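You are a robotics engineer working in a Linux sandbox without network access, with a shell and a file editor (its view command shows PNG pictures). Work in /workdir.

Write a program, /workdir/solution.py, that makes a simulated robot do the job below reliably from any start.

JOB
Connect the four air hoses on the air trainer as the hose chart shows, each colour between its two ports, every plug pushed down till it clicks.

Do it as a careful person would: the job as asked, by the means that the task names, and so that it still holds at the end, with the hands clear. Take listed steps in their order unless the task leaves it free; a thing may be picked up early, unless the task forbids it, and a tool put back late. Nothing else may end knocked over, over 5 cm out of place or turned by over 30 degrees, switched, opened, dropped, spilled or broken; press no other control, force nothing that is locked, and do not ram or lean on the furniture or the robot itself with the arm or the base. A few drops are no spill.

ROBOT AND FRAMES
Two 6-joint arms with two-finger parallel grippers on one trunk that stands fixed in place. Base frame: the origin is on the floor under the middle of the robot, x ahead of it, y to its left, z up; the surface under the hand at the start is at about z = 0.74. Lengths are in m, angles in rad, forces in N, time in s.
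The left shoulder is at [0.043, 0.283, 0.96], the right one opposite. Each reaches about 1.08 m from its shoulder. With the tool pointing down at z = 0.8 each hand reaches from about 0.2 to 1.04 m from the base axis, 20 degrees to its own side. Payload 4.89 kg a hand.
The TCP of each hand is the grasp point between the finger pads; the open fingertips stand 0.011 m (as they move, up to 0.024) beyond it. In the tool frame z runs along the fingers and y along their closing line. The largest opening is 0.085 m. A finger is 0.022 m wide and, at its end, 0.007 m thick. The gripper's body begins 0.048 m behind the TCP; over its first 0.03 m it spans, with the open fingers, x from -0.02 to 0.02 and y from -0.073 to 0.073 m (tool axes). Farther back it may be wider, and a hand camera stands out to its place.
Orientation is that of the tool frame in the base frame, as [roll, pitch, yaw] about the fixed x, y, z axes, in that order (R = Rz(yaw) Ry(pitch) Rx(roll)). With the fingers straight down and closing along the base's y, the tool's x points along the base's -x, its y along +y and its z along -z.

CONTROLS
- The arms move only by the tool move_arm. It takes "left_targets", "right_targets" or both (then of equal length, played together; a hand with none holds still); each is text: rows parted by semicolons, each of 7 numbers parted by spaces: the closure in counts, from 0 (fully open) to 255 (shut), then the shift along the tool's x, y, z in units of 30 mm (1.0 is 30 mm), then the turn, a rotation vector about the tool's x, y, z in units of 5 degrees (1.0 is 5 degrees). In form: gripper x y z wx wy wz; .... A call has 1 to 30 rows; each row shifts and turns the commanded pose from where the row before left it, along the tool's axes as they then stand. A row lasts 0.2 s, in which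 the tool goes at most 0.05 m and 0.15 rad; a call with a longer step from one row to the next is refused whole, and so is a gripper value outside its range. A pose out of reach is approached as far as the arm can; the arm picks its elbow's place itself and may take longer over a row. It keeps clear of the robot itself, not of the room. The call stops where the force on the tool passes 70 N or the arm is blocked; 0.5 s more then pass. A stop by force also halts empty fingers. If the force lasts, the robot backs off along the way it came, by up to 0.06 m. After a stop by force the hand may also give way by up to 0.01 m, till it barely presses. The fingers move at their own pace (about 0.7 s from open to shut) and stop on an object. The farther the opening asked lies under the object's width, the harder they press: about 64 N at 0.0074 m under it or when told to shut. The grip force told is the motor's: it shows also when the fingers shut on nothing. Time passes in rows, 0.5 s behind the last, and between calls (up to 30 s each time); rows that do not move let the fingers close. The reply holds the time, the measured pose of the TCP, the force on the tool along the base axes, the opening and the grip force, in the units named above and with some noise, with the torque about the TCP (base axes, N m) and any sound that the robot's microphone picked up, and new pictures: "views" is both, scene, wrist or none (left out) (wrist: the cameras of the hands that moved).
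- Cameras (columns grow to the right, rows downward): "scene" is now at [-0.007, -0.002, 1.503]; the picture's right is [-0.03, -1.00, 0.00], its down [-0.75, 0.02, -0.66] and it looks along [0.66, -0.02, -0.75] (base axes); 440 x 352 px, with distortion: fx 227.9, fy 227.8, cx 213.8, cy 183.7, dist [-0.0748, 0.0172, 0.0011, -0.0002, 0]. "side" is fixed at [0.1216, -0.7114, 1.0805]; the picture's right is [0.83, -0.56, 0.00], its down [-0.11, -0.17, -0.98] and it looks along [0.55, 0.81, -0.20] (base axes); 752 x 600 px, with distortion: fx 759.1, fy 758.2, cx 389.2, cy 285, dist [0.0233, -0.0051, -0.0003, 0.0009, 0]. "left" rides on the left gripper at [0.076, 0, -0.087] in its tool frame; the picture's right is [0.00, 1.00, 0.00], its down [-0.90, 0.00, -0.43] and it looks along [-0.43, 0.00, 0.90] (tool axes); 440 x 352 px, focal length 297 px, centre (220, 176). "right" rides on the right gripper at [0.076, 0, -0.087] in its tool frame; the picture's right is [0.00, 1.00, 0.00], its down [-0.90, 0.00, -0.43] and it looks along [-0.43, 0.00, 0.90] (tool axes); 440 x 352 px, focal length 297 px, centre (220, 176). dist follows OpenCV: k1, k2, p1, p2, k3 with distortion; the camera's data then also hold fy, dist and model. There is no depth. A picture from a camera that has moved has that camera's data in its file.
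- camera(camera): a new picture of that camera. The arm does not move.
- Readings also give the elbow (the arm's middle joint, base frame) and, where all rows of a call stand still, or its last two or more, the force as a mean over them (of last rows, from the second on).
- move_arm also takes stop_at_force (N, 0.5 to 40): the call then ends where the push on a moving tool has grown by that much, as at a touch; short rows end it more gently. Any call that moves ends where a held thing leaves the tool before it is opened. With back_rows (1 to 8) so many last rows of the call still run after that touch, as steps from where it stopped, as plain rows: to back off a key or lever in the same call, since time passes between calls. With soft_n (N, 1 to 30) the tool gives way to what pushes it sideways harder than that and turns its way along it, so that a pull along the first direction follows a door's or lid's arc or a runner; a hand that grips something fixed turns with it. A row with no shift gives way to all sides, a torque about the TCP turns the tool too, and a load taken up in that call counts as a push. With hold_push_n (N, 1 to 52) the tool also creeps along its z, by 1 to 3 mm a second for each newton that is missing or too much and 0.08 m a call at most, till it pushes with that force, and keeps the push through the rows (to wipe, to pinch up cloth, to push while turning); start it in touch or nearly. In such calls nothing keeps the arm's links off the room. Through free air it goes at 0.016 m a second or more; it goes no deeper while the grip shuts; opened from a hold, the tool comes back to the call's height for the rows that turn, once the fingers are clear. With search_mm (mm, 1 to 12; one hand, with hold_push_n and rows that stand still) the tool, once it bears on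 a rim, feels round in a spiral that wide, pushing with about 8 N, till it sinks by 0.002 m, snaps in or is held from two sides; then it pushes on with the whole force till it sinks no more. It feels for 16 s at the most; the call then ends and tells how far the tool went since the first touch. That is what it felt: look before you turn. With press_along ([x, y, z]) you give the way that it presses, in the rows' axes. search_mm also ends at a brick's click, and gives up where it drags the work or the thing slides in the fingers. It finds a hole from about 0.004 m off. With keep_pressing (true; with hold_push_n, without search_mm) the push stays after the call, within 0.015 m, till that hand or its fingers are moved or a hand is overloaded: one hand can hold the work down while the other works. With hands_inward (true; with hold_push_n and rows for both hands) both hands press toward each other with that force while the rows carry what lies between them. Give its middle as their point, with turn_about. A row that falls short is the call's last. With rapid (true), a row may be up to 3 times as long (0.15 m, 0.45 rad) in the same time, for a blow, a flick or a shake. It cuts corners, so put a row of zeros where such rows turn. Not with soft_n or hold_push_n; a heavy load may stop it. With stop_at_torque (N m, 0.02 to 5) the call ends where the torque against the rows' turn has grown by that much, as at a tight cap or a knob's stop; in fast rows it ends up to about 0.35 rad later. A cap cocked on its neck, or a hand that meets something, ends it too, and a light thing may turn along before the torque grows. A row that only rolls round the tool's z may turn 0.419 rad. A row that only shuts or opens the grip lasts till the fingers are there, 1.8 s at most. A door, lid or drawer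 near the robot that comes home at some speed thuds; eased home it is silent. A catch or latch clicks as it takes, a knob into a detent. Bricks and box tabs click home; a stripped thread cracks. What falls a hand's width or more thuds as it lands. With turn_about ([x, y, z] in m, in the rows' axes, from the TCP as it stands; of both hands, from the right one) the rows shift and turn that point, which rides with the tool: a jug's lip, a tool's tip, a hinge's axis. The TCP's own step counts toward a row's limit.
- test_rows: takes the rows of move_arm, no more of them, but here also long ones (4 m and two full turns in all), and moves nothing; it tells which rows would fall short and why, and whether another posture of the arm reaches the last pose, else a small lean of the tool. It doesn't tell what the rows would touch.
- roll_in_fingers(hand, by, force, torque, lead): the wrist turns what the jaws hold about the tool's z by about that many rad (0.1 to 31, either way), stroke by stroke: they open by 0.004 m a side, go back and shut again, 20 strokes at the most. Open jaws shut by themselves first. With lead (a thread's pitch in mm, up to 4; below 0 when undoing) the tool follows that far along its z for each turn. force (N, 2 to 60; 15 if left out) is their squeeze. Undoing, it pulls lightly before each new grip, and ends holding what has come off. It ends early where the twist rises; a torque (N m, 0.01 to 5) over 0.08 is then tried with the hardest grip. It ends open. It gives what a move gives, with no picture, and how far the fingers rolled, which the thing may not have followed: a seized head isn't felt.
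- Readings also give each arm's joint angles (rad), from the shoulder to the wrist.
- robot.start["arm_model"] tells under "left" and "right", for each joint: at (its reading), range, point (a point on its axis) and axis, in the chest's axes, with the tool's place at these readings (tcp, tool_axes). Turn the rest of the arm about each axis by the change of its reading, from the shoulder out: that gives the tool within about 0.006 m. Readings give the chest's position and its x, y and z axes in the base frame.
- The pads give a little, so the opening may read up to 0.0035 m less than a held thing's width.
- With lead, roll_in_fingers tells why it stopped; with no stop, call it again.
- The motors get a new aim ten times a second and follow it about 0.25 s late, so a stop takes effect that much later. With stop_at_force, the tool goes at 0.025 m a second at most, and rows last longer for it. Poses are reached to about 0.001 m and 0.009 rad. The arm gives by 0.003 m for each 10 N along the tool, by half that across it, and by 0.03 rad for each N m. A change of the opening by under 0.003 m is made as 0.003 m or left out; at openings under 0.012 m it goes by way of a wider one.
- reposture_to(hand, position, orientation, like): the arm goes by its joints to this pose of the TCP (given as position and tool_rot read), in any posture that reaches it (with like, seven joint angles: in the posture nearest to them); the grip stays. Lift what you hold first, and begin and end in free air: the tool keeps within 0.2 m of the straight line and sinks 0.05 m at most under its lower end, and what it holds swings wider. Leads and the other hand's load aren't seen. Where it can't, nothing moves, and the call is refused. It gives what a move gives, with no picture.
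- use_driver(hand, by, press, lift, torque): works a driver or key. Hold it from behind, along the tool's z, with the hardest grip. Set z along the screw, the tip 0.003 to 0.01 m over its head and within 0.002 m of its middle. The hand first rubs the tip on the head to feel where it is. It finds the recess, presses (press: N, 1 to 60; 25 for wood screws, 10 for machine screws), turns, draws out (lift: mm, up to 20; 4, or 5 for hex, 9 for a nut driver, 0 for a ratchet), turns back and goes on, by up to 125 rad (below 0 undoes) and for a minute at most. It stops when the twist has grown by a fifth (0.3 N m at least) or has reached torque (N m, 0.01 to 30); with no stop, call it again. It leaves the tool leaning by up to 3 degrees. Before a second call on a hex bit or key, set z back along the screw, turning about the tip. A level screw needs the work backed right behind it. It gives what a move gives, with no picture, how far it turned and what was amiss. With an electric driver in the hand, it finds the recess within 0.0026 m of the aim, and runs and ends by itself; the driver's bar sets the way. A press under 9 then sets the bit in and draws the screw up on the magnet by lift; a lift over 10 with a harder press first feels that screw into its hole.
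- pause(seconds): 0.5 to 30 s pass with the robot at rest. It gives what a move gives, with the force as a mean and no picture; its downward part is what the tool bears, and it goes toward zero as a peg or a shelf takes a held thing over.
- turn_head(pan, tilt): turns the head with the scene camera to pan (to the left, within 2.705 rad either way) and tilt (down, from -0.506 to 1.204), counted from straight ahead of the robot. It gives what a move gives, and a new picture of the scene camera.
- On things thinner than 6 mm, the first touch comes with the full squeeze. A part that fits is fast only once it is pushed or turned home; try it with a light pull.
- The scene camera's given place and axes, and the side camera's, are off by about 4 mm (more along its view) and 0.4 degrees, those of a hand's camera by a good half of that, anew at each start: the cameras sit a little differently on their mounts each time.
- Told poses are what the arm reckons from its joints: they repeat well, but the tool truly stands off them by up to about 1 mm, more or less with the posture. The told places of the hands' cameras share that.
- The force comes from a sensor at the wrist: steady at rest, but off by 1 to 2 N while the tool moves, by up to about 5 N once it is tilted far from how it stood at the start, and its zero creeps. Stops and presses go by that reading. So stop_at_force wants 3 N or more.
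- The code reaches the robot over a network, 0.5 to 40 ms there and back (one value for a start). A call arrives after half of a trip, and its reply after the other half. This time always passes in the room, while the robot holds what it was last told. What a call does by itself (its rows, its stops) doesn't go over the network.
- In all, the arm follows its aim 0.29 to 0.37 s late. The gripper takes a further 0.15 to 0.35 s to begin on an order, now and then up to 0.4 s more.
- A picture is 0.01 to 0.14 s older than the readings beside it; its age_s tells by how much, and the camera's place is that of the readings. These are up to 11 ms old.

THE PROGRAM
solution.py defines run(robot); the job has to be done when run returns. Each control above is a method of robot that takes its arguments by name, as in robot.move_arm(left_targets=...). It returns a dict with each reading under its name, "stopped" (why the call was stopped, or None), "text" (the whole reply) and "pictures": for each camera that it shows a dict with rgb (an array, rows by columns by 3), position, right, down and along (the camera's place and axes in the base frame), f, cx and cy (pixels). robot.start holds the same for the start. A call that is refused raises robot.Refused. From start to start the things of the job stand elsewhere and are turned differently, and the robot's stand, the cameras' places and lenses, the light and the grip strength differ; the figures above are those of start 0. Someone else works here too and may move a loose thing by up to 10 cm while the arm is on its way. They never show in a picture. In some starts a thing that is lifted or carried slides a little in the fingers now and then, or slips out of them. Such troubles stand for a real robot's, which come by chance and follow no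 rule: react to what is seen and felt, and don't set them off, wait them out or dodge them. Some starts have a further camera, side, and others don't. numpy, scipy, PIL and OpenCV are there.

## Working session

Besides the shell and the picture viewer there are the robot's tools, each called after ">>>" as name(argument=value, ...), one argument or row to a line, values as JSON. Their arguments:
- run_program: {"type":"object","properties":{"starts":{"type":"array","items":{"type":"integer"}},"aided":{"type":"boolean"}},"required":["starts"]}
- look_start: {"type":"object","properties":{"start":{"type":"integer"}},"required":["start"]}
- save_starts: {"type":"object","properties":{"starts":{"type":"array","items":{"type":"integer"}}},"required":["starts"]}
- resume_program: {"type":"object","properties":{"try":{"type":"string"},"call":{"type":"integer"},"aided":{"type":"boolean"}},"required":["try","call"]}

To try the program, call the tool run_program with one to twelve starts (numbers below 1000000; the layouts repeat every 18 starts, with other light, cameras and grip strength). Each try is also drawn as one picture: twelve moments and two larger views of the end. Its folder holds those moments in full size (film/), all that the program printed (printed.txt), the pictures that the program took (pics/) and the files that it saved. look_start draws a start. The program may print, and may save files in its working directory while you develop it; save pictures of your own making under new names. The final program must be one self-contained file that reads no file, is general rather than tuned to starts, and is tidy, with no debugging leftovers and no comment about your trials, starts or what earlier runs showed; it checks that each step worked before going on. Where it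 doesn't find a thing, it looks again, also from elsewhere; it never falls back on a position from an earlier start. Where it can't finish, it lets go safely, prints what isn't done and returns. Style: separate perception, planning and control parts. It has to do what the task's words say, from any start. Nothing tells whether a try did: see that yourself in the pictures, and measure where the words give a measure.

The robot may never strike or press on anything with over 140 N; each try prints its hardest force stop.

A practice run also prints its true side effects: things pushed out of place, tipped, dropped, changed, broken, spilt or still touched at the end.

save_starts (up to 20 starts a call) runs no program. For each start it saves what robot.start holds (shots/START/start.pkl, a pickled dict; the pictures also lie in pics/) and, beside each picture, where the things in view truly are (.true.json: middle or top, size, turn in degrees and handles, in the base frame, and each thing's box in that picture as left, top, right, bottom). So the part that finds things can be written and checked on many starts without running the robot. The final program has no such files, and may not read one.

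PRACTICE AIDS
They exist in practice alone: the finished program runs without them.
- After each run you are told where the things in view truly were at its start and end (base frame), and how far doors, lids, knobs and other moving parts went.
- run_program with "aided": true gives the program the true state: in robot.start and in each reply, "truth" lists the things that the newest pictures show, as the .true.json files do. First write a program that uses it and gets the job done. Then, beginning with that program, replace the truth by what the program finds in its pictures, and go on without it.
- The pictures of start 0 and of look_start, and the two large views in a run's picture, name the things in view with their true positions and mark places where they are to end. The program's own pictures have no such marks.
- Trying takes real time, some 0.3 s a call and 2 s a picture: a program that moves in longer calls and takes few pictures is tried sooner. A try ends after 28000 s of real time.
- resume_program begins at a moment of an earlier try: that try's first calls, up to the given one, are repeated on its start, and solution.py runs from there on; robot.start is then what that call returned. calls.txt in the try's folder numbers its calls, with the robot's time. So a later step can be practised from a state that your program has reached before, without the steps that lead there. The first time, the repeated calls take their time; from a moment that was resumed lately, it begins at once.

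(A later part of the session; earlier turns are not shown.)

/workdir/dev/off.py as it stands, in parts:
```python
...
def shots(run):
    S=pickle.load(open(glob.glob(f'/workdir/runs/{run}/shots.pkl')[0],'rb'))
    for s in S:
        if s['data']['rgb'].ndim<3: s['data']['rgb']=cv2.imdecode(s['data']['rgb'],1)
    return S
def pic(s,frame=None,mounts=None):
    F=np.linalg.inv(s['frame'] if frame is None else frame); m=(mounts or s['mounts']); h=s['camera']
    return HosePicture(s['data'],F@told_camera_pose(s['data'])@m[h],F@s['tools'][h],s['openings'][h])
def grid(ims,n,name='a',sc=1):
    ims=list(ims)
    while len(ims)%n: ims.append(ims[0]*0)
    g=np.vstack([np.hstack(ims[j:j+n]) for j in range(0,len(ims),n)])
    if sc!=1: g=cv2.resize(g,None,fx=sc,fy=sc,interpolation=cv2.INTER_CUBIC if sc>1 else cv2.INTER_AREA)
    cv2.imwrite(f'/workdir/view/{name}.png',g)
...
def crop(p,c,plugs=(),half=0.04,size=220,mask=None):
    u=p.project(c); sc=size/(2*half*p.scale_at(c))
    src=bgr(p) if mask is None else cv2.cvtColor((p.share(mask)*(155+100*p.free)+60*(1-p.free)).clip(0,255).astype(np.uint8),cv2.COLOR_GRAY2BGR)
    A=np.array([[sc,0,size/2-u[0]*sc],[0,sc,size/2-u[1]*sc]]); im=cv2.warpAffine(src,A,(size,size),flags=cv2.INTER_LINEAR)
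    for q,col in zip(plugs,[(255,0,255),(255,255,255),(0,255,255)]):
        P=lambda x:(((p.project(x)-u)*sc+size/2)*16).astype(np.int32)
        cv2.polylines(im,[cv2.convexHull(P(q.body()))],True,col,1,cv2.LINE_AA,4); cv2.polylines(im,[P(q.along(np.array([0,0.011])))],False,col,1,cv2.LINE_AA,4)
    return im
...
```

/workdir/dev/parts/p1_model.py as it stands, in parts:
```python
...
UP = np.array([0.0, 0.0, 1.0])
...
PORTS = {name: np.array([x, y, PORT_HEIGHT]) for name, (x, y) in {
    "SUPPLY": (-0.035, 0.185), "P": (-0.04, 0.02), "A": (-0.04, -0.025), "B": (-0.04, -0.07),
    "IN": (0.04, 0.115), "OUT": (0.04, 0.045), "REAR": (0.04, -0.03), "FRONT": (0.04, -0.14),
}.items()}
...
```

>>> run_program(
  starts=[13,103,114,8,200,201,202,204,207,208,210,213],
)

```text
start 13: the program ran to its end; ended at 679 s after 254 calls; force stops 0; side effects: none; picture: runs/015_start13/film.png
truly, at the start (base frame, m): blue air hose middle [0.516, -0.143, 0.743]; blue hose plug middle [0.527, 0.01, 0.747], turned 55.0 degrees; blue hose plug middle [0.509, -0.296, 0.747], turned 110.0 degrees; yellow air hose middle [0.556, -0.231, 0.743]; yellow hose plug middle [0.543, -0.078, 0.747], turned 45.0 degrees; yellow hose plug middle [0.579, -0.382, 0.747], turned 116.0 degrees; red air hose middle [0.592, -0.111, 0.743]; red hose plug middle [0.591, 0.043, 0.747], turned 100.0 degrees; red hose plug middle [0.592, -0.264, 0.747], turned 74.0 degrees; green air hose middle [0.468, -0.062, 0.743]; green hose plug middle [0.441, 0.09, 0.747], turned -24.0 degrees; green hose plug middle [0.494, -0.213, 0.747], turned -128.0 degrees; teach pointer middle [0.552, 0.385, 0.797], turned -90.0 degrees; mast camera middle [0.622, 0.385, 0.779], turned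 0.0 degrees; tool holder middle [0.588, 0.385, 0.754], turned -90.0 degrees
truly, at the end (base frame, m): blue air hose middle [0.705, 0.08, 0.849]; blue hose plug middle [0.748, 0.015, 0.789], turned 11.0 degrees; blue hose plug middle [0.673, 0.085, 0.789], turned -95.0 degrees; yellow air hose middle [0.739, -0.045, 0.817]; yellow hose plug middle [0.748, -0.055, 0.789], turned 58.0 degrees; yellow hose plug middle [0.668, -0.08, 0.789], turned -95.0 degrees; red air hose middle [0.696, -0.092, 0.829]; red hose plug middle [0.748, -0.13, 0.789], turned -47.0 degrees; red hose plug middle [0.668, -0.125, 0.789], turned -97.0 degrees; green air hose middle [0.694, -0.178, 0.845]; green hose plug middle [0.748, -0.24, 0.789], turned 1.0 degrees; green hose plug middle [0.668, -0.17, 0.789], turned -96.0 degrees; teach pointer middle [0.552, 0.385, 0.797], turned -90.0 degrees; index pin middle [0.493, 0.56, 0.748], turned -90.0 degrees; mast camera middle [0.622, 0.385, 0.779], turned 0.0 degrees; tool holder middle [0.588, 0.385, 0.754], turned -90.0 degrees
SUPPLY|IN|P|rOUT|A|REAR|B|FRONT|All four hoses are connected. real 861

start 103: the program ran to its end; ended at 667 s after 247 calls; force stops 0; side effects: none; picture: runs/015_start103/film.png
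truly, at the start (base frame, m): blue air hose middle [0.516, -0.143, 0.743]; blue hose plug middle [0.527, 0.01, 0.747], turned 55.0 degrees; blue hose plug middle [0.509, -0.296, 0.747], turned 110.0 degrees; yellow air hose middle [0.556, -0.231, 0.743]; yellow hose plug middle [0.543, -0.078, 0.747], turned 45.0 degrees; yellow hose plug middle [0.579, -0.382, 0.747], turned 116.0 degrees; red air hose middle [0.592, -0.111, 0.743]; red hose plug middle [0.591, 0.043, 0.747], turned 100.0 degrees; red hose plug middle [0.592, -0.264, 0.747], turned 74.0 degrees; green air hose middle [0.468, -0.062, 0.743]; green hose plug middle [0.441, 0.09, 0.747], turned -24.0 degrees; green hose plug middle [0.494, -0.213, 0.747], turned -128.0 degrees; teach pointer middle [0.552, 0.385, 0.797], turned -90.0 degrees; mast camera middle [0.622, 0.385, 0.779], turned 0.0 degrees; tool holder middle [0.588, 0.385, 0.754], turned -90.0 degrees
truly, at the end (base frame, m): blue air hose middle [0.701, 0.08, 0.845]; blue hose plug middle [0.748, 0.015, 0.789], turned 1.0 degrees; blue hose plug middle [0.673, 0.085, 0.789], turned -96.0 degrees; yellow air hose middle [0.741, -0.048, 0.816]; yellow hose plug middle [0.748, -0.055, 0.789], turned 30.0 degrees; yellow hose plug middle [0.668, -0.08, 0.789], turned -97.0 degrees; red air hose middle [0.699, -0.091, 0.828]; red hose plug middle [0.748, -0.13, 0.789], turned -46.0 degrees; red hose plug middle [0.668, -0.125, 0.789], turned -106.0 degrees; green air hose middle [0.691, -0.178, 0.841]; green hose plug middle [0.748, -0.24, 0.789], turned 1.0 degrees; green hose plug middle [0.668, -0.17, 0.789], turned -97.0 degrees; teach pointer middle [0.552, 0.385, 0.797], turned -90.0 degrees; index pin middle [0.493, 0.56,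 0.748], turned -90.0 degrees; mast camera middle [0.622, 0.385, 0.779], turned 0.0 degrees; tool holder middle [0.588, 0.385, 0.754], turned -90.0 degrees
SUPPLY|IN|P|OUT|A|REAR|B|FRONT|All four hoses are connected. real 831

start 114: the program ran to its end; ended at 1047 s after 455 calls; force stops 0; side effects: none; picture: runs/015_start114/film.png
truly, at the start (base frame, m): blue air hose middle [0.542, -0.023, 0.743]; blue hose plug middle [0.542, 0.131, 0.747], turned -25.0 degrees; blue hose plug middle [0.542, -0.176, 0.747], turned -158.0 degrees; yellow air hose middle [0.457, 0.107, 0.743]; yellow hose plug middle [0.462, 0.261, 0.747], turned 73.0 degrees; yellow hose plug middle [0.452, -0.046, 0.747], turned 101.0 degrees; red air hose middle [0.589, 0.063, 0.743]; red hose plug middle [0.592, 0.217, 0.747], turned 98.0 degrees; red hose plug middle [0.586, -0.09, 0.747], turned 72.0 degrees; green air hose middle [0.506, 0.156, 0.743]; green hose plug middle [0.52, 0.309, 0.747], turned -39.0 degrees; green hose plug middle [0.492, 0.003, 0.747], turned -143.0 degrees; mast camera middle [0.622, 0.535, 0.779], turned 0.0 degrees; teach pointer middle [0.552, 0.534, 0.797], turned -90.0 degrees; tool holder middle [0.588, 0.535, 0.754], turned -90.0 degrees; arm leaflet middle [0.877, 0.65, 0.873], turned -90.0 degrees
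truly, at the end (base frame, m): blue air hose middle [0.69, 0.193, 0.824]; blue hose plug middle [0.748, 0.164, 0.789], turned 19.0 degrees; blue hose plug middle [0.673, 0.235, 0.789], turned -10.0 degrees; yellow air hose middle [0.742, 0.1, 0.816]; yellow hose plug middle [0.748, 0.095, 0.789], turned 1.0 degrees; yellow hose plug middle [0.668, 0.07, 0.789], turned -98.0 degrees; red air hose middle [0.726, 0.061, 0.821]; red hose plug middle [0.748, 0.02, 0.789], turned 12.0 degrees; red hose plug middle [0.668, 0.025, 0.789], turned -97.0 degrees; green air hose middle [0.731, -0.028, 0.846]; green hose plug middle [0.748, -0.09, 0.789], turned 2.0 degrees; green hose plug middle [0.668, -0.021, 0.789], turned -97.0 degrees; teach pointer middle [0.552, 0.534, 0.797], turned -90.0 degrees; mast camera middle [0.622, 0.535, 0.779], turned 0.0 degrees; tool holder middle [0.588, 0.535, 0.754], turned -90.0 degrees; index pin middle [0.493, 0.71, 0.748], turned -90.0 degrees
SUPPLY|the fingers met something beside the blue plug.|the fingers met something beside the blue plug.|the fingers met something beside the blue plug.|the fingers met something beside the blue plug.|the fingers met something beside the blue plug.|^|s|SUPPLY|IN|rrP|rrrrrrrrrrrrthe yellow plug did not click into port OUT.|OUT|A|REAR|B|FRONT|All four hoses are connected. real 1333

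start 8: the program ran to its end; ended at 689 s after 271 calls; force stops 0; side effects: none; picture: runs/015_start8/film.png
truly, at the start (base frame, m): blue air hose middle [0.601, 0.023, 0.743]; blue hose plug middle [0.618, 0.175, 0.747], turned 57.0 degrees; blue hose plug middle [0.593, -0.13, 0.747], turned 122.0 degrees; yellow air hose middle [0.537, 0.096, 0.743]; yellow hose plug middle [0.53, 0.25, 0.747], turned 78.0 degrees; yellow hose plug middle [0.543, -0.057, 0.747], turned 105.0 degrees; red air hose middle [0.683, 0.168, 0.743]; red hose plug middle [0.691, 0.321, 0.747], turned 94.0 degrees; red hose plug middle [0.676, 0.014, 0.747], turned 109.0 degrees; green air hose middle [0.665, 0.103, 0.743]; green hose plug middle [0.673, 0.256, 0.747], turned 78.0 degrees; green hose plug middle [0.675, -0.05, 0.747], turned 120.0 degrees; teach pointer middle [0.652, 0.584, 0.797], turned -90.0 degrees; mast camera middle [0.722, 0.585, 0.779], turned 0.0 degrees; tool holder middle [0.688, 0.585, 0.754], turned -90.0 degrees
truly, at the end (base frame, m): blue air hose middle [0.81, 0.282, 0.849]; blue hose plug middle [0.848, 0.215, 0.789], turned 30.0 degrees; blue hose plug middle [0.773, 0.284, 0.789], turned -98.0 degrees; yellow air hose middle [0.84, 0.151, 0.813]; yellow hose plug middle [0.848, 0.144, 0.789], turned 24.0 degrees; yellow hose plug middle [0.768, 0.119, 0.789], turned -107.0 degrees; red air hose middle [0.844, 0.077, 0.813]; red hose plug middle [0.768, 0.075, 0.789], turned 51.0 degrees; red hose plug middle [0.848, 0.069, 0.791], turned -138.0 degrees; green air hose middle [0.808, 0.026, 0.849]; green hose plug middle [0.848, -0.04, 0.789], turned 0.0 degrees; green hose plug middle [0.768, 0.029, 0.789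], turned -98.0 degrees; teach pointer middle [0.652, 0.584, 0.797], turned -90.0 degrees; mast camera middle [0.722, 0.585, 0.779], turned 0.0 degrees
SUPPLY|IN|P|OUT|r^|s|A|REAR|B|FRONT|All four hoses are connected. real 912

start 200: the program ran to its end; ended at 718 s after 289 calls; force stops 0; side effects: none; picture: runs/015_start200/film.png
truly, at the start (base frame, m): blue air hose middle [0.574, -0.08, 0.743]; blue hose plug middle [0.592, 0.072, 0.747], turned -22.0 degrees; blue hose plug middle [0.556, -0.233, 0.747], turned -171.0 degrees; yellow air hose middle [0.526, -0.119, 0.743]; yellow hose plug middle [0.56, 0.031, 0.747], turned 66.0 degrees; yellow hose plug middle [0.503, -0.271, 0.747], turned 91.0 degrees; red air hose middle [0.637, -0.021, 0.743]; red hose plug middle [0.633, 0.132, 0.747], turned 101.0 degrees; red hose plug middle [0.641, -0.175, 0.747], turned 75.0 degrees; green air hose middle [0.529, 0.017, 0.743]; green hose plug middle [0.567, 0.166, 0.747], turned 59.0 degrees; green hose plug middle [0.491, -0.132, 0.747], turned 87.0 degrees; teach pointer middle [0.602, 0.484, 0.797], turned -90.0 degrees; mast camera middle [0.672, 0.485, 0.779], turned 0.0 degrees; tool holder middle [0.638, 0.485, 0.754], turned -90.0 degrees
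truly, at the end (base frame, m): blue air hose middle [0.75, 0.179, 0.843]; blue hose plug middle [0.798, 0.114, 0.789], turned 1.0 degrees; blue hose plug middle [0.723, 0.185, 0.789], turned -98.0 degrees; yellow air hose middle [0.732, 0.053, 0.821]; yellow hose plug middle [0.798, 0.045, 0.789], turned -22.0 degrees; yellow hose plug middle [0.718, 0.02, 0.789], turned -96.0 degrees; red air hose middle [0.743, 0.007, 0.828]; red hose plug middle [0.798, -0.03, 0.789], turned -46.0 degrees; red hose plug middle [0.718, -0.025, 0.789], turned -98.0 degrees; green air hose middle [0.749, -0.073, 0.84]; green hose plug middle [0.798, -0.14, 0.789], turned 0.0 degrees; green hose plug middle [0.718, -0.07, 0.789], turned -96.0 degrees; teach pointer middle [0.602, 0.484, 0.797], turned -90.0 degrees; mast camera middle [0.672, 0.485, 0.779], turned 0.0 degrees; tool holder middle [0.638, 0.485, 0.754], turned -90.0 degrees; index pin middle [0.543, 0.66, 0.748], turned -90.0 degrees
SUPPLY|IN|P|the plug slipped out of the fingers.|OUT|A|REAR|B|the plug slipped out of the fingers.|FRONT|All four hoses are connected. real 894

start 201: the program ran to its end; ended at 726 s after 296 calls; force stops 0; side effects: none; picture: runs/015_start201/film.png
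truly, at the start (base frame, m): blue air hose middle [0.621, -0.059, 0.743]; blue hose plug middle [0.624, 0.095, 0.747], turned -26.0 degrees; blue hose plug middle [0.618, -0.212, 0.747], turned -159.0 degrees; yellow air hose middle [0.495, 0.007, 0.743]; yellow hose plug middle [0.515, 0.159, 0.747], turned 67.0 degrees; yellow hose plug middle [0.474, -0.145, 0.747], turned 95.0 degrees; red air hose middle [0.635, 0.001, 0.743]; red hose plug middle [0.637, 0.155, 0.747], turned 95.0 degrees; red hose plug middle [0.633, -0.152, 0.747], turned 76.0 degrees; green air hose middle [0.532, -0.069, 0.743]; green hose plug middle [0.535, 0.084, 0.747], turned -35.0 degrees; green hose plug middle [0.529, -0.223, 0.747], turned -139.0 degrees; teach pointer middle [0.602, 0.485, 0.797], turned -90.0 degrees; mast camera middle [0.672, 0.485, 0.779], turned 0.0 degrees; tool holder middle [0.638, 0.485, 0.754], turned -90.0 degrees; hose chart middle [0.937, 0.0, 0.873], turned -90.0 degrees
truly, at the end (base frame, m): blue air hose middle [0.754, 0.18, 0.847]; blue hose plug middle [0.798, 0.115, 0.789], turned 1.0 degrees; blue hose plug middle [0.723, 0.185, 0.789], turned -94.0 degrees; yellow air hose middle [0.791, 0.051, 0.813]; yellow hose plug middle [0.798, 0.045, 0.789], turned 29.0 degrees; yellow hose plug middle [0.718, 0.02, 0.789], turned -97.0 degrees; red air hose middle [0.777, 0.012, 0.827]; red hose plug middle [0.798, -0.03, 0.789], turned 23.0 degrees; red hose plug middle [0.718, -0.025, 0.789], turned -69.0 degrees; green air hose middle [0.735, -0.087, 0.845]; green hose plug middle [0.798, -0.14, 0.789], turned 0.0 degrees; green hose plug middle [0.718, -0.07, 0.789], turned -70.0 degrees; teach pointer middle [0.602, 0.485, 0.797],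 turned -90.0 degrees; mast camera middle [0.672, 0.485, 0.779], turned 0.0 degrees; tool holder middle [0.638, 0.485, 0.754], turned -90.0 degrees; index pin middle [0.543, 0.66, 0.748], turned -90.0 degrees
SUPPLY|IN|the plug slipped out of the fingers.|P|OUT|rA|rREAR|rrrB|FRONT|All four hoses are connected. real 927

start 202: the program ran to its end; ended at 827 s after 338 calls; force stops 0; side effects: none; picture: runs/015_start202/film.png
truly, at the start (base frame, m): blue air hose middle [0.552, -0.104, 0.743]; blue hose plug middle [0.556, 0.05, 0.747], turned -26.0 degrees; blue hose plug middle [0.547, -0.257, 0.747], turned -159.0 degrees; yellow air hose middle [0.51, -0.225, 0.743]; yellow hose plug middle [0.472, -0.076, 0.747], turned 84.0 degrees; yellow hose plug middle [0.547, -0.374, 0.747], turned 138.0 degrees; red air hose middle [0.6, -0.007, 0.743]; red hose plug middle [0.605, 0.146, 0.747], turned 98.0 degrees; red hose plug middle [0.595, -0.161, 0.747], turned 72.0 degrees; green air hose middle [0.482, -0.081, 0.745]; green hose plug middle [0.46, 0.071, 0.747], turned 134.0 degrees; green hose plug middle [0.49, -0.234, 0.748], turned -91.0 degrees; mast camera middle [0.622, 0.385, 0.779], turned 0.0 degrees; teach pointer middle [0.552, 0.385, 0.797], turned -90.0 degrees; tool holder middle [0.588, 0.385, 0.754], turned -90.0 degrees; arm leaflet middle [0.877, 0.5, 0.873], turned -90.0 degrees
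truly, at the end (base frame, m): blue air hose middle [0.717, 0.082, 0.848]; blue hose plug middle [0.748, 0.015, 0.789], turned 1.0 degrees; blue hose plug middle [0.673, 0.085, 0.789], turned -98.0 degrees; yellow air hose middle [0.747, -0.067, 0.82]; yellow hose plug middle [0.748, -0.055, 0.789], turned -27.0 degrees; yellow hose plug middle [0.668, -0.08, 0.789], turned -98.0 degrees; red air hose middle [0.687, -0.099, 0.824]; red hose plug middle [0.748, -0.13, 0.789], turned -47.0 degrees; red hose plug middle [0.668, -0.125, 0.789], turned -106.0 degrees; green air hose middle [0.689, -0.179, 0.838]; green hose plug middle [0.748, -0.239, 0.789], turned 1.0 degrees; green hose plug middle [0.668, -0.17, 0.789], turned -97.0 degrees; teach pointer middle [0.552, 0.385, 0.797], turned -90.0 degrees; index pin middle [0.493, 0.56, 0.748], turned -90.0 degrees; mast camera middle [0.622, 0.385, 0.779], turned 0.0 degrees; tool holder middle [0.588, 0.385, 0.754], turned -90.0 degrees
SUPPLY|IN|P|rrrrrrrrrrrrthe yellow plug did not click into port OUT.|OUT|A|REAR|B|FRONT|All four hoses are connected. real 1097

start 204: the program ran to its end; ended at 691 s after 276 calls; force stops 0; side effects: none; picture: runs/015_start204/film.png
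truly, at the start (base frame, m): blue air hose middle [0.542, -0.023, 0.743]; blue hose plug middle [0.542, 0.131, 0.747], turned -25.0 degrees; blue hose plug middle [0.542, -0.176, 0.747], turned -158.0 degrees; yellow air hose middle [0.457, 0.107, 0.743]; yellow hose plug middle [0.462, 0.261, 0.747], turned 73.0 degrees; yellow hose plug middle [0.452, -0.046, 0.747], turned 101.0 degrees; red air hose middle [0.589, 0.063, 0.743]; red hose plug middle [0.592, 0.217, 0.747], turned 98.0 degrees; red hose plug middle [0.586, -0.09, 0.747], turned 72.0 degrees; green air hose middle [0.506, 0.156, 0.743]; green hose plug middle [0.52, 0.309, 0.747], turned -39.0 degrees; green hose plug middle [0.492, 0.003, 0.747], turned -143.0 degrees; teach pointer middle [0.552, 0.534, 0.797], turned -90.0 degrees; mast camera middle [0.622, 0.535, 0.779], turned 0.0 degrees; tool holder middle [0.588, 0.535, 0.754], turned -90.0 degrees; hose chart middle [0.887, 0.05, 0.873], turned -90.0 degrees
truly, at the end (base frame, m): blue air hose middle [0.721, 0.232, 0.849]; blue hose plug middle [0.748, 0.165, 0.789], turned 0.0 degrees; blue hose plug middle [0.673, 0.235, 0.789], turned -97.0 degrees; yellow air hose middle [0.741, 0.103, 0.814]; yellow hose plug middle [0.748, 0.095, 0.789], turned 20.0 degrees; yellow hose plug middle [0.668, 0.07, 0.789], turned -98.0 degrees; red air hose middle [0.739, 0.047, 0.819]; red hose plug middle [0.748, 0.02, 0.789], turned 12.0 degrees; red hose plug middle [0.668, 0.025, 0.789], turned -92.0 degrees; green air hose middle [0.743, -0.036, 0.836]; green hose plug middle [0.748, -0.09, 0.789], turned 1.0 degrees; green hose plug middle [0.668, -0.02, 0.789], turned -97.0 degrees; teach pointer middle [0.552, 0.534, 0.797], turned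 -90.0 degrees; mast camera middle [0.622, 0.535, 0.779], turned 0.0 degrees; tool holder middle [0.588, 0.535, 0.754], turned -90.0 degrees; index pin middle [0.493, 0.71, 0.748], turned -90.0 degrees
SUPPLY|IN|P|rrrrOUT|A|REAR|B|FRONT|All four hoses are connected. real 869

start 207: the program ran to its end; ended at 686 s after 263 calls; force stops 0; side effects: none; picture: runs/015_start207/film.png
truly, at the start (base frame, m): blue air hose middle [0.526, 0.018, 0.745]; blue hose plug middle [0.546, 0.166, 0.747], turned 89.0 degrees; blue hose plug middle [0.45, -0.109, 0.747], turned -165.0 degrees; yellow air hose middle [0.573, -0.198, 0.745]; yellow hose plug middle [0.586, -0.045, 0.748], turned -93.0 degrees; yellow hose plug middle [0.563, -0.351, 0.747], turned 120.0 degrees; red air hose middle [0.578, -0.062, 0.743]; red hose plug middle [0.566, 0.091, 0.747], turned -56.0 degrees; red hose plug middle [0.587, -0.215, 0.747], turned -166.0 degrees; green air hose middle [0.55, -0.123, 0.749]; green hose plug middle [0.52, 0.026, 0.748], turned 92.0 degrees; green hose plug middle [0.599, -0.267, 0.749], turned -70.0 degrees; teach pointer middle [0.552, 0.434, 0.797], turned -90.0 degrees; mast camera middle [0.622, 0.435, 0.779], turned 0.0 degrees; tool holder middle [0.588, 0.435, 0.754], turned -90.0 degrees
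truly, at the end (base frame, m): blue air hose middle [0.724, 0.136, 0.835]; blue hose plug middle [0.748, 0.065, 0.789], turned -59.0 degrees; blue hose plug middle [0.673, 0.135, 0.789], turned -99.0 degrees; yellow air hose middle [0.742, 0.001, 0.818]; yellow hose plug middle [0.748, -0.006, 0.789], turned 47.0 degrees; yellow hose plug middle [0.668, -0.03, 0.789], turned -97.0 degrees; red air hose middle [0.739, -0.051, 0.819]; red hose plug middle [0.748, -0.08, 0.789], turned 38.0 degrees; red hose plug middle [0.668, -0.075, 0.789], turned -97.0 degrees; green air hose middle [0.691, -0.134, 0.843]; green hose plug middle [0.748, -0.19, 0.789], turned -59.0 degrees; green hose plug middle [0.668, -0.12, 0.789], turned 5.0 degrees; teach pointer middle [0.552, 0.434, 0.797], turned -90.0 degrees; mast camera middle [0.622, 0.435, 0.779], turned 0.0 degrees; index pin middle [0.493, 0.61, 0.748], turned -90.0 degrees; tool holder middle [0.588, 0.435, 0.754], turned -90.0 degrees
SUPPLY|rIN|P|the fingers have little room at the yellow plug.|OUT|A|REAR|B|FRONT|All four hoses are connected. real 896

start 208: the program ran to its end; ended at 657 s after 250 calls; force stops 0; side effects: none; picture: runs/015_start208/film.png
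truly, at the start (base frame, m): blue air hose middle [0.665, -0.172, 0.743]; blue hose plug middle [0.661, -0.018, 0.747], turned -42.0 degrees; blue hose plug middle [0.671, -0.325, 0.747], turned -130.0 degrees; yellow air hose middle [0.543, 0.011, 0.743]; yellow hose plug middle [0.519, 0.163, 0.747], turned 84.0 degrees; yellow hose plug middle [0.567, -0.14, 0.747], turned 112.0 degrees; red air hose middle [0.691, -0.049, 0.743]; red hose plug middle [0.694, 0.104, 0.747], turned 78.0 degrees; red hose plug middle [0.707, -0.201, 0.747], turned 93.0 degrees; green air hose middle [0.645, 0.014, 0.743]; green hose plug middle [0.679, 0.164, 0.747], turned -49.0 degrees; green hose plug middle [0.61, -0.135, 0.747], turned -150.0 degrees; teach pointer middle [0.652, 0.385, 0.797], turned -90.0 degrees; mast camera middle [0.722, 0.385, 0.779], turned 0.0 degrees; tool holder middle [0.688, 0.385, 0.754], turned -90.0 degrees
truly, at the end (base frame, m): blue air hose middle [0.821, 0.082, 0.849]; blue hose plug middle [0.848, 0.015, 0.789], turned 0.0 degrees; blue hose plug middle [0.773, 0.085, 0.789], turned -97.0 degrees; yellow air hose middle [0.842, -0.049, 0.817]; yellow hose plug middle [0.848, -0.055, 0.789], turned 32.0 degrees; yellow hose plug middle [0.768, -0.08, 0.789], turned -98.0 degrees; red air hose middle [0.841, -0.105, 0.819]; red hose plug middle [0.848, -0.13, 0.789], turned 11.0 degrees; red hose plug middle [0.768, -0.125, 0.789], turned -107.0 degrees; green air hose middle [0.844, -0.189, 0.834]; green hose plug middle [0.848, -0.24, 0.789], turned 1.0 degrees; green hose plug middle [0.768, -0.17, 0.789], turned -97.0 degrees; teach pointer middle [0.652, 0.385, 0.797], turned -90.0 degrees; index pin middle [0.593, 0.56, 0.748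], turned -90.0 degrees; index pin middle [0.593, 0.68, 0.748], turned -90.0 degrees; mast camera middle [0.722, 0.385, 0.779], turned 0.0 degrees
SUPPLY|IN|P|OUT|A|REAR|B|FRONT|All four hoses are connected. real 818

start 210: the program ran to its end; ended at 683 s after 275 calls; force stops 0; side effects: none; picture: runs/015_start210/film.png
truly, at the start (base frame, m): blue air hose middle [0.628, 0.087, 0.743]; blue hose plug middle [0.646, 0.239, 0.747], turned 62.0 degrees; blue hose plug middle [0.615, -0.066, 0.747], turned 111.0 degrees; yellow air hose middle [0.512, -0.074, 0.743]; yellow hose plug middle [0.459, 0.07, 0.747], turned 96.0 degrees; yellow hose plug middle [0.566, -0.218, 0.747], turned 123.0 degrees; red air hose middle [0.638, 0.006, 0.743]; red hose plug middle [0.626, 0.159, 0.747], turned 108.0 degrees; red hose plug middle [0.65, -0.147, 0.747], turned 81.0 degrees; green air hose middle [0.605, -0.079, 0.743]; green hose plug middle [0.564, 0.069, 0.747], turned -38.0 degrees; green hose plug middle [0.651, -0.225, 0.747], turned -101.0 degrees; teach pointer middle [0.602, 0.484, 0.797], turned -90.0 degrees; mast camera middle [0.672, 0.485, 0.779], turned 0.0 degrees; hose chart middle [0.937, 0.0, 0.873], turned -90.0 degrees
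truly, at the end (base frame, m): blue air hose middle [0.769, 0.185, 0.826]; blue hose plug middle [0.723, 0.185, 0.789], turned 76.0 degrees; blue hose plug middle [0.798, 0.115, 0.789], turned 59.0 degrees; yellow air hose middle [0.792, 0.052, 0.821]; yellow hose plug middle [0.798, 0.045, 0.789], turned 50.0 degrees; yellow hose plug middle [0.718, 0.02, 0.789], turned -98.0 degrees; red air hose middle [0.787, 0.0, 0.816]; red hose plug middle [0.798, -0.03, 0.789], turned 14.0 degrees; red hose plug middle [0.718, -0.025, 0.789], turned -98.0 degrees; green air hose middle [0.738, -0.08, 0.838]; green hose plug middle [0.798, -0.14, 0.789], turned 1.0 degrees; green hose plug middle [0.718, -0.07, 0.789], turned -96.0 degrees; teach pointer middle [0.602, 0.484, 0.797], turned -90.0 degrees; mast camera middle [0.672, 0.485, 0.779], turned 0.0 degrees; tool holder middle [0.638, 0.485, 0.754], turned -90.0 degrees; index pin middle [0.543, 0.66, 0.748], turned -90.0 degrees
SUPPLY|rrrIN|P|OUT|A|the fingers have little room at the red plug.|REAR|B|FRONT|All four hoses are connected. real 876

start 213: the program ran to its end; ended at 731 s after 309 calls; force stops 0; side effects: none; picture: runs/015_start213/film.png
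truly, at the start (base frame, m): blue air hose middle [0.618, -0.019, 0.743]; blue hose plug middle [0.626, 0.134, 0.747], turned -28.0 degrees; blue hose plug middle [0.609, -0.173, 0.747], turned -161.0 degrees; yellow air hose middle [0.553, 0.06, 0.743]; yellow hose plug middle [0.551, 0.214, 0.747], turned 76.0 degrees; yellow hose plug middle [0.555, -0.093, 0.747], turned 103.0 degrees; red air hose middle [0.668, 0.071, 0.743]; red hose plug middle [0.654, 0.224, 0.747], turned 105.0 degrees; red hose plug middle [0.682, -0.082, 0.747], turned 79.0 degrees; green air hose middle [0.617, 0.169, 0.743]; green hose plug middle [0.627, 0.322, 0.747], turned -37.0 degrees; green hose plug middle [0.607, 0.016, 0.747], turned -142.0 degrees; teach pointer middle [0.652, 0.534, 0.797], turned -90.0 degrees; mast camera middle [0.722, 0.535, 0.779], turned 0.0 degrees; tool holder middle [0.688, 0.535, 0.754], turned -90.0 degrees
truly, at the end (base frame, m): blue air hose middle [0.847, 0.203, 0.826]; blue hose plug middle [0.848, 0.165, 0.789], turned -12.0 degrees; blue hose plug middle [0.773, 0.234, 0.789], turned -97.0 degrees; yellow air hose middle [0.841, 0.103, 0.814]; yellow hose plug middle [0.848, 0.095, 0.789], turned 20.0 degrees; yellow hose plug middle [0.768, 0.07, 0.789], turned -98.0 degrees; red air hose middle [0.823, 0.063, 0.825]; red hose plug middle [0.848, 0.02, 0.789], turned 30.0 degrees; red hose plug middle [0.768, 0.025, 0.789], turned -97.0 degrees; green air hose middle [0.846, -0.051, 0.82]; green hose plug middle [0.848, -0.09, 0.789], turned -20.0 degrees; green hose plug middle [0.768, -0.02, 0.789], turned -107.0 degrees; teach pointer middle [0.652, 0.534, 0.797], turned -90.0 degrees; mast camera middle [0.722, 0.535, 0.779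], turned 0.0 degrees; tool holder middle [0.688, 0.535, 0.754], turned -90.0 degrees
SUPPLY|IN|P|the fingers have little room at the yellow plug.|OUT|rA|rrrrs|^|REAR|B|FRONT|All four hoses are connected. real 913
```

```bash
cd /workdir/dev; cat pr.sh; grep -n "insert\|>>\|check" /workdir/runs/015_start8/log.txt | cut -c1-170; grep -n "" /workdir/runs/015_start8/log.txt | awk -F: '$1>55' | grep -v plan_errand | sed -n 1,75p | cut -c1-190
```

```text
#!/bin/sh
# pr.sh run from to : compact press traces
sed -n "/$2/,/$3/p" /workdir/runs/$1/log.txt | awk '/ z /{gsub(/[\[\]]/," "); printf "(%s %s %s|%s %s %s) ",$4,$5,$6,$8,$9,$10;next} /press/{print $NF;next} /plan_errand|choose/{next} {print substr($0,1,150)}'
20: 138.4 #17 insert SUPPLY 1.396 -> None
38: 202.3 #24 insert IN 1.047 -> None
57: 281.0 #31 insert P 1.222 -> None
76: 346.7 #38 insert OUT 1.396 -> None
107: 455.0 #45 insert A 1.396 -> None
127: 522.5 #52 insert REAR 1.222 -> None
145: 600.8 #59 insert B 1.396 -> None
163: 665.9 #66 insert FRONT 0.873 -> None
165: 688.6 #70 check SUPPLY <blue S[-35.  185.   40.7] a[-0. -0. -1.] m0.91>
166: 688.6 #70 check IN <blue S[ 40.  115.   40.7] a[-0. -0. -1.] m0.84>
167: 688.6 #70 check P <yellow S[-40.   20.   40.2] a[-0. -0. -1.] m0.89>
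168: 688.6 #70 check OUT <yellow S[40. 45. 40.] a[-0. -0. -1.] m0.84>
169: 688.6 #70 check A <red S[-40.  -25.   40.5] a[-0. -0. -1.] m0.90>
170: 688.6 #70 check REAR <red S[ 40.  -30.   41.7] a[-0. -0. -1.] m0.86>
171: 688.6 #70 check B <green S[-40.  -70.   40.7] a[-0. -0. -1.] m0.90>
172: 688.6 #70 check FRONT <green S[  40. -140.   40.] a[-0. -0. -1.] m0.88>
173: 688.6 #70 >> All four hoses are connected.
56: 281.0 #31 press -> click
57: 281.0 #31 insert P 1.222 -> None
58: 281.0 #31 OFFSET right P 70 0.8 -0.4 1.1
61: 290.9 #33 choose -> (<yellow S[-214.7  100.3    7.2] a[-0.99 -0.11  0.  ] m0.88>, left)
63: 312.7 #37 fit_held -> <yellow S[ 5.2  0.  33.4] a[0.67 0.   0.74] m0.89>
64: 312.7 #37 take left <yellow S[-215.6  100.6    7.5] a[-0.99 -0.12 -0.  ] m0.93> <grip out[-0.    0.01  1.  ] lean42 d6.0 o27 c0.0> -> <yellow S[ 5.2  0.  33.4] a[0.67 0.   0.74] m0.89>
65: 333.3 #38 fit_held -> <yellow S[ 6.5  0.  34.9] a[ 0.67 -0.    0.74] m0.59>
66: 335.9 #38       z [37.1 27.7 84.2] F [ 0.9 -0.1  1.6] M [-0.04  0.11  0.1 ]
67: 337.6 #38       z [36.1 27.5 79.4] F [-0.3  0.2  6.5] M [0.12 0.15 0.15]
68: 339.0 #38       z [36.1 27.2 77.6] F [-1.1  0.7 12.5] M [0.19 0.18 0.16]
69: 340.5 #38       z [36.2 27.2 75.8] F [-1.8 -0.2 17.9] M [0.28 0.18 0.16]
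70: 341.9 #38       z [36.2 27.2 74.7] F [-3.7  0.4 25.5] M [0.4   0.221 0.2  ]
71: 343.4 #38       z [36.  27.  74.5] F [-3.   1.1 32.2] M [0.6   0.181 0.19 ]
72: 344.9 #38    NOTE heard: snap
73: 344.9 #38       z [35.9 26.8 70.4] F [-3.  -0.5 36.4] M [0.66  0.181 0.2  ]
74: 346.7 #38       z [36.1 27.4 70.2] F [ 4.8 -0.2  2.4] M [0.1  0.01 0.05]
75: 346.7 #38 press -> click
76: 346.7 #38 insert OUT 1.396 -> None
77: 346.7 #38 OFFSET left OUT 80 0.6 0.8 -0.0
80: 358.2 #40 choose -> (<red S[-117.6  228.5    8. ] a[ 0.05  1.   -0.  ] m0.92>, left)
82: 381.3 #44 fit_held -> <red S[ 4.   0.  33.9] a[0.67 0.   0.75] m0.88>
83: 381.3 #44 take left <red S[-116.8  229.2    7.2] a[ 0.06  1.   -0.  ] m0.94> <grip out[-0.05  0.    1.  ] lean42 d4.5 o27 c0.7> -> <red S[ 4.   0.  33.9] a[0.67 0.   0.75] m0.88>
84: 421.1 #45 fit_held -> <red S[ 4.2  0.  34.1] a[ 0.67 -0.    0.75] m0.68>
85: 424.4 #45       z [-44.6 -42.5  82.3] F [ 0.7 -0.6  1.4] M [0.07 0.08 0.08]
86: 426.0 #45       z [-44.3 -43.4  79.4] F [-0.7  0.8 10.9] M [0.21 0.15 0.13]
87: 427.5 #45       z [-44.3 -43.7  79.3] F [-2.7  2.5 21. ] M [0.41  0.231 0.14 ]
88: 428.9 #45       z [-44.1 -44.4  79.5] F [0.9 0.7 3.3] M [0.03 0.13 0.12]
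89: 428.9 #45 press -> rim
90: 432.3 #45       z [-42.5 -41.2  82.5] F [ 0.5 -0.6  1.2] M [0.07 0.06 0.05]
91: 434.0 #45       z [-43.  -40.4  77.4] F [-1.2  2.6  6.7] M [0.26 0.11 0.07]
92: 435.4 #45       z [-43.  -40.8  75. ] F [-2.2  2.8 13.4] M [0.27 0.1  0.06]
93: 436.9 #45       z [-43.  -41.1  74.5] F [-3.5  2.8 22.4] M [0.48  0.151 0.14 ]
94: 438.4 #45       z [-43.4 -41.4  73.6] F [-4.5  1.8 30.6] M [0.62  0.191 0.18 ]
95: 439.8 #45       z [-43.4 -41.4  72.5] F [-3.4  1.4 37.8] M [0.8   0.141 0.15 ]
96: 441.3 #45    NOTE heard: snap
97: 441.3 #45       z [-43.6 -42.4  67.4] F [-2.7 -2.3 38.7] M [0.74  0.031 0.14 ]
98: 443.0 #45       z [-43.3 -42.2  67.6] F [0.5 0.4 5.5] M [0.3  0.01 0.08]
99: 443.0 #45 press -> click
100: 447.8 #45 take_higher -> None
101: 449.0 #45       z [-42.9 -44.3  73.3] F [ 0.  -1.1  2.1] M [0.05 0.08 0.1 ]
102: 450.5 #45       z [-42.9 -44.4  73.2] F [-1.2  0.6  9.5] M [0.29 0.13 0.12]
103: 451.9 #45       z [-42.9 -44.6  73. ] F [-3.4  1.9 19.2] M [0.44  0.171 0.15 ]
104: 453.4 #45       z [-43.  -44.8  72.7] F [-5.   1.4 28.9] M [0.66  0.131 0.2  ]
105: 455.0 #45       z [-43.  -44.4  73.1] F [ 0.3 -0.1  4.5] M [ 0.16 -0.05  0.07]
106: 455.0 #45 press -> stuck
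107: 455.0 #45 insert A 1.396 -> None
108: 455.0 #45 OFFSET left A 80 0.4 -0.6 5.1
111: 466.1 #47 choose -> (<red S[-176.3   38.6    7.3] a[-0.92 -0.4  -0.  ] m0.90>, left)
113: 488.5 #51 fit_held -> <red S[ 2.7  0.  36.6] a[0.67 0.   0.74] m0.93>
114: 488.5 #51 take left <red S[-177.2   38.7    7.4] a[-0.92 -0.4  -0.02] m0.93> <grip out[-0.11  0.2   0.97] lean42 d3.0 o23 c4.3> -> <red S[ 2.7  0.  36.6] a[0.67 0.   0.74] m0.93>
115: 507.5 #52 fit_held -> <red S[ 4.4  0.  38.4] a[0.67 0.   0.74] m0.57>
116: 510.2 #52       z [ 32.4 -50.3  85.7] F [ 1.  -0.5  1.7] M [0.05 0.15 0.12]
117: 511.8 #52       z [ 32.1 -50.2  80.7] F [-1.   0.1  5.2] M [0.2  0.15 0.13]
118: 513.3 #52       z [ 32.  -50.5  78.8] F [-1.7  0.6 11.2] M [0.26 0.17 0.17]
119: 514.8 #52       z [ 31.9 -50.6  76.8] F [-2.8  1.3 17. ] M [0.42  0.151 0.19 ]
120: 516.2 #52       z [ 31.6 -50.7  75.6] F [-2.9  0.4 23.8] M [0.47  0.141 0.19 ]
121: 517.7 #52       z [ 31.4 -50.9  75.1] F [-3.6 -0.6 31.4] M [0.62  0.091 0.21 ]
122: 519.1 #52       z [ 31.4 -50.8  73. ] F [-3.5 -2.4 36.1] M [ 0.78  -0.019  0.2  ]
123: 520.6 #52    NOTE heard: snap
124: 520.6 #52       z [ 31.2 -52.3  70.6] F [-3.7 -5.1 40.5] M [0.76  0.001 0.21 ]
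125: 522.5 #52       z [ 32.1 -51.6  70.8] F [2.9 1.5 2.8] M [0.21 0.   0.09]
126: 522.5 #52 press -> click
127: 522.5 #52 insert REAR 1.222 -> None
128: 522.5 #52 OFFSET left REAR 70 -0.4 0.1 -0.6
131: 533.3 #54 choose -> (<green S[-132.4 -157.8    7.6] a[ 0.15 -0.99  0.  ] m0.90>, right)
133: 553.8 #58 fit_held -> <green S[11.7  0.  31.8] a[ 0.87 -0.    0.5 ] m0.72>
134: 553.8 #58 take right <green S[-132.2 -158.2    7.4] a[ 0.15 -0.99  0.  ] m0.94> <grip out[-0.05 -0.01  1.  ] lean60 d6.0 o27 c0.6> -> <green S[11.7  0.  31.8] a[ 0.87 -0.    0.5 ] m0.72
135: 588.5 #59 fit_held -> <green S[11.7 -0.  31.8] a[0.87 0.   0.5 ] m0.42>
136: 591.6 #59       z [-43.  -91.1  80.2] F [ 2.7 -3.9 -1.5] M [0.44  0.141 0.43 ]
137: 593.3 #59       z [-43.  -90.7  75.8] F [ 3.  -3.3  3.5] M [0.58  0.022 0.35 ]
138: 594.7 #59       z [-43.  -90.8  73. ] F [ 1.8 -3.4  8.9] M [0.6   0.092 0.4  ]
139: 596.2 #59       z [-43.1 -90.9  72. ] F [ 1.1 -3.6 17.8] M [0.77  0.112 0.44 ]
140: 597.7 #59       z [-43.2 -91.4  70.8] F [ 0.1 -5.  24.9] M [0.87  0.112 0.46 ]
141: 599.1 #59    NOTE heard: snap
142: 599.1 #59       z [-43.3 -90.7  66.7] F [ 1.2 -4.5 27.3] M [0.99  0.103 0.47 ]
```

```bash
cd /workdir/dev; cat t28.py; cat > t33.py <<'EOF'
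from off import *
S=shots(sys.argv[1]); port=PORTS[sys.argv[2]]
ims=[crop(pic(S[i]),port+0.01*UP,(),0.05,400) for i in map(int,sys.argv[3:])]
grid(ims,3)
EOF
python3 t33.py 015_start8 REAR 51 52 53 66 67 68 69
```

```text
# hover pictures of inserts at a port (centre crop), with outcomes
from off import *
import re,os
ims=[]
for run in sorted(glob.glob('/workdir/runs/'+sys.argv[1])):
  run=os.path.basename(run); S=shots(run); L=open(f'/workdir/runs/{run}/log.txt').read()
  for i,s in enumerate(S):
    if not s['tag'].endswith('insert'): continue
    tcp=np.linalg.inv(s['frame'])@s['tools'][s['camera']]; c=apply(tcp,[0.005,0,0.034]); n=min(PORTS,key=lambda n:np.linalg.norm((PORTS[n]-c)[:2]))
    pr=''.join(x[0] for x in re.findall(rf'#{i+1} press -> (\w+)',L))
    if not re.search(sys.argv[2],n+':'+pr): continue
    im=cv2.cvtColor(np.ascontiguousarray(s['data']['rgb'][90:300,110:330]),cv2.COLOR_RGB2BGR); im=(255*(im/255)**0.75).astype(np.uint8)
    cv2.putText(im,f"{run[9:]} {i} {n} {pr}",(2,14),0,0.5,(255,0,255),2); ims.append(im)
print(len(ims)); grid(ims[:24],6)
```

View /workdir/view/a.png

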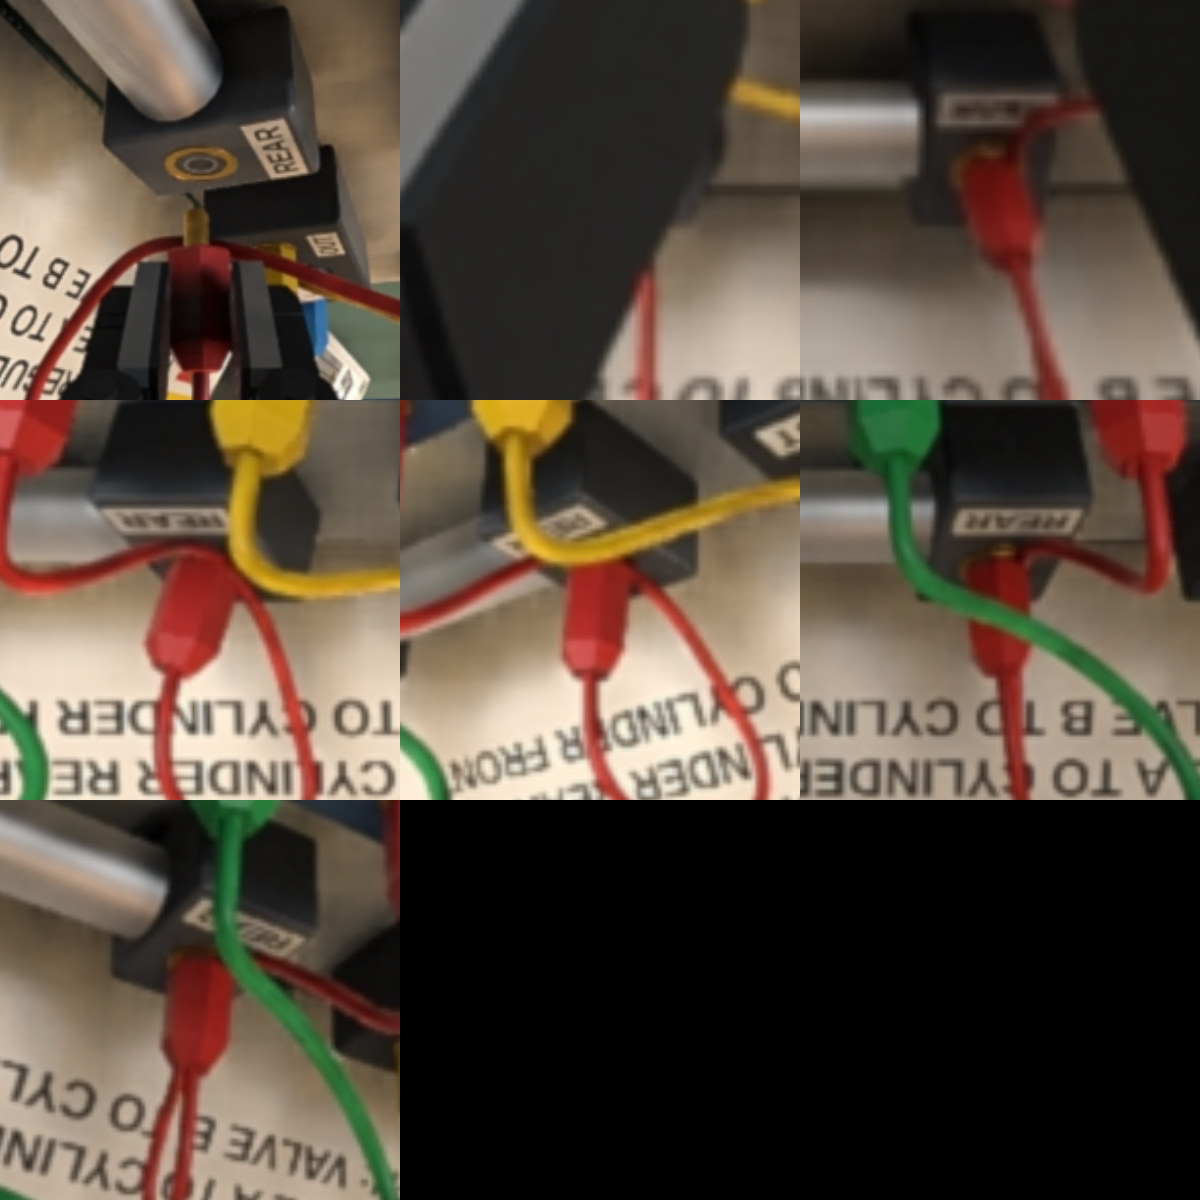

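```bash
cd /workdir/dev; python3 t28.py '015_*' 'OUT'; cp ../view/a.png ../view/b.png; python3 t28.py '015_*' 'REAR'; grep -h "OFFSET.*\(OUT\|REAR\)" ../runs/015_*/log.txt | awk '{printf "%s %s %s; ", $4,$5,$6}'
```

```text
14
12
right OUT 90; right REAR 70; right OUT 90; right REAR 70; right OUT 90; right REAR 70; right OUT 90; right REAR 70; right OUT 90; right REAR 70; right OUT 90; right REAR 70; left OUT 80; right REAR 70; right OUT 90; right REAR 70; right OUT 90; right REAR 70; right OUT 80; right REAR 70; left OUT 80; left REAR 60; left OUT 80; left REAR 70; 
```

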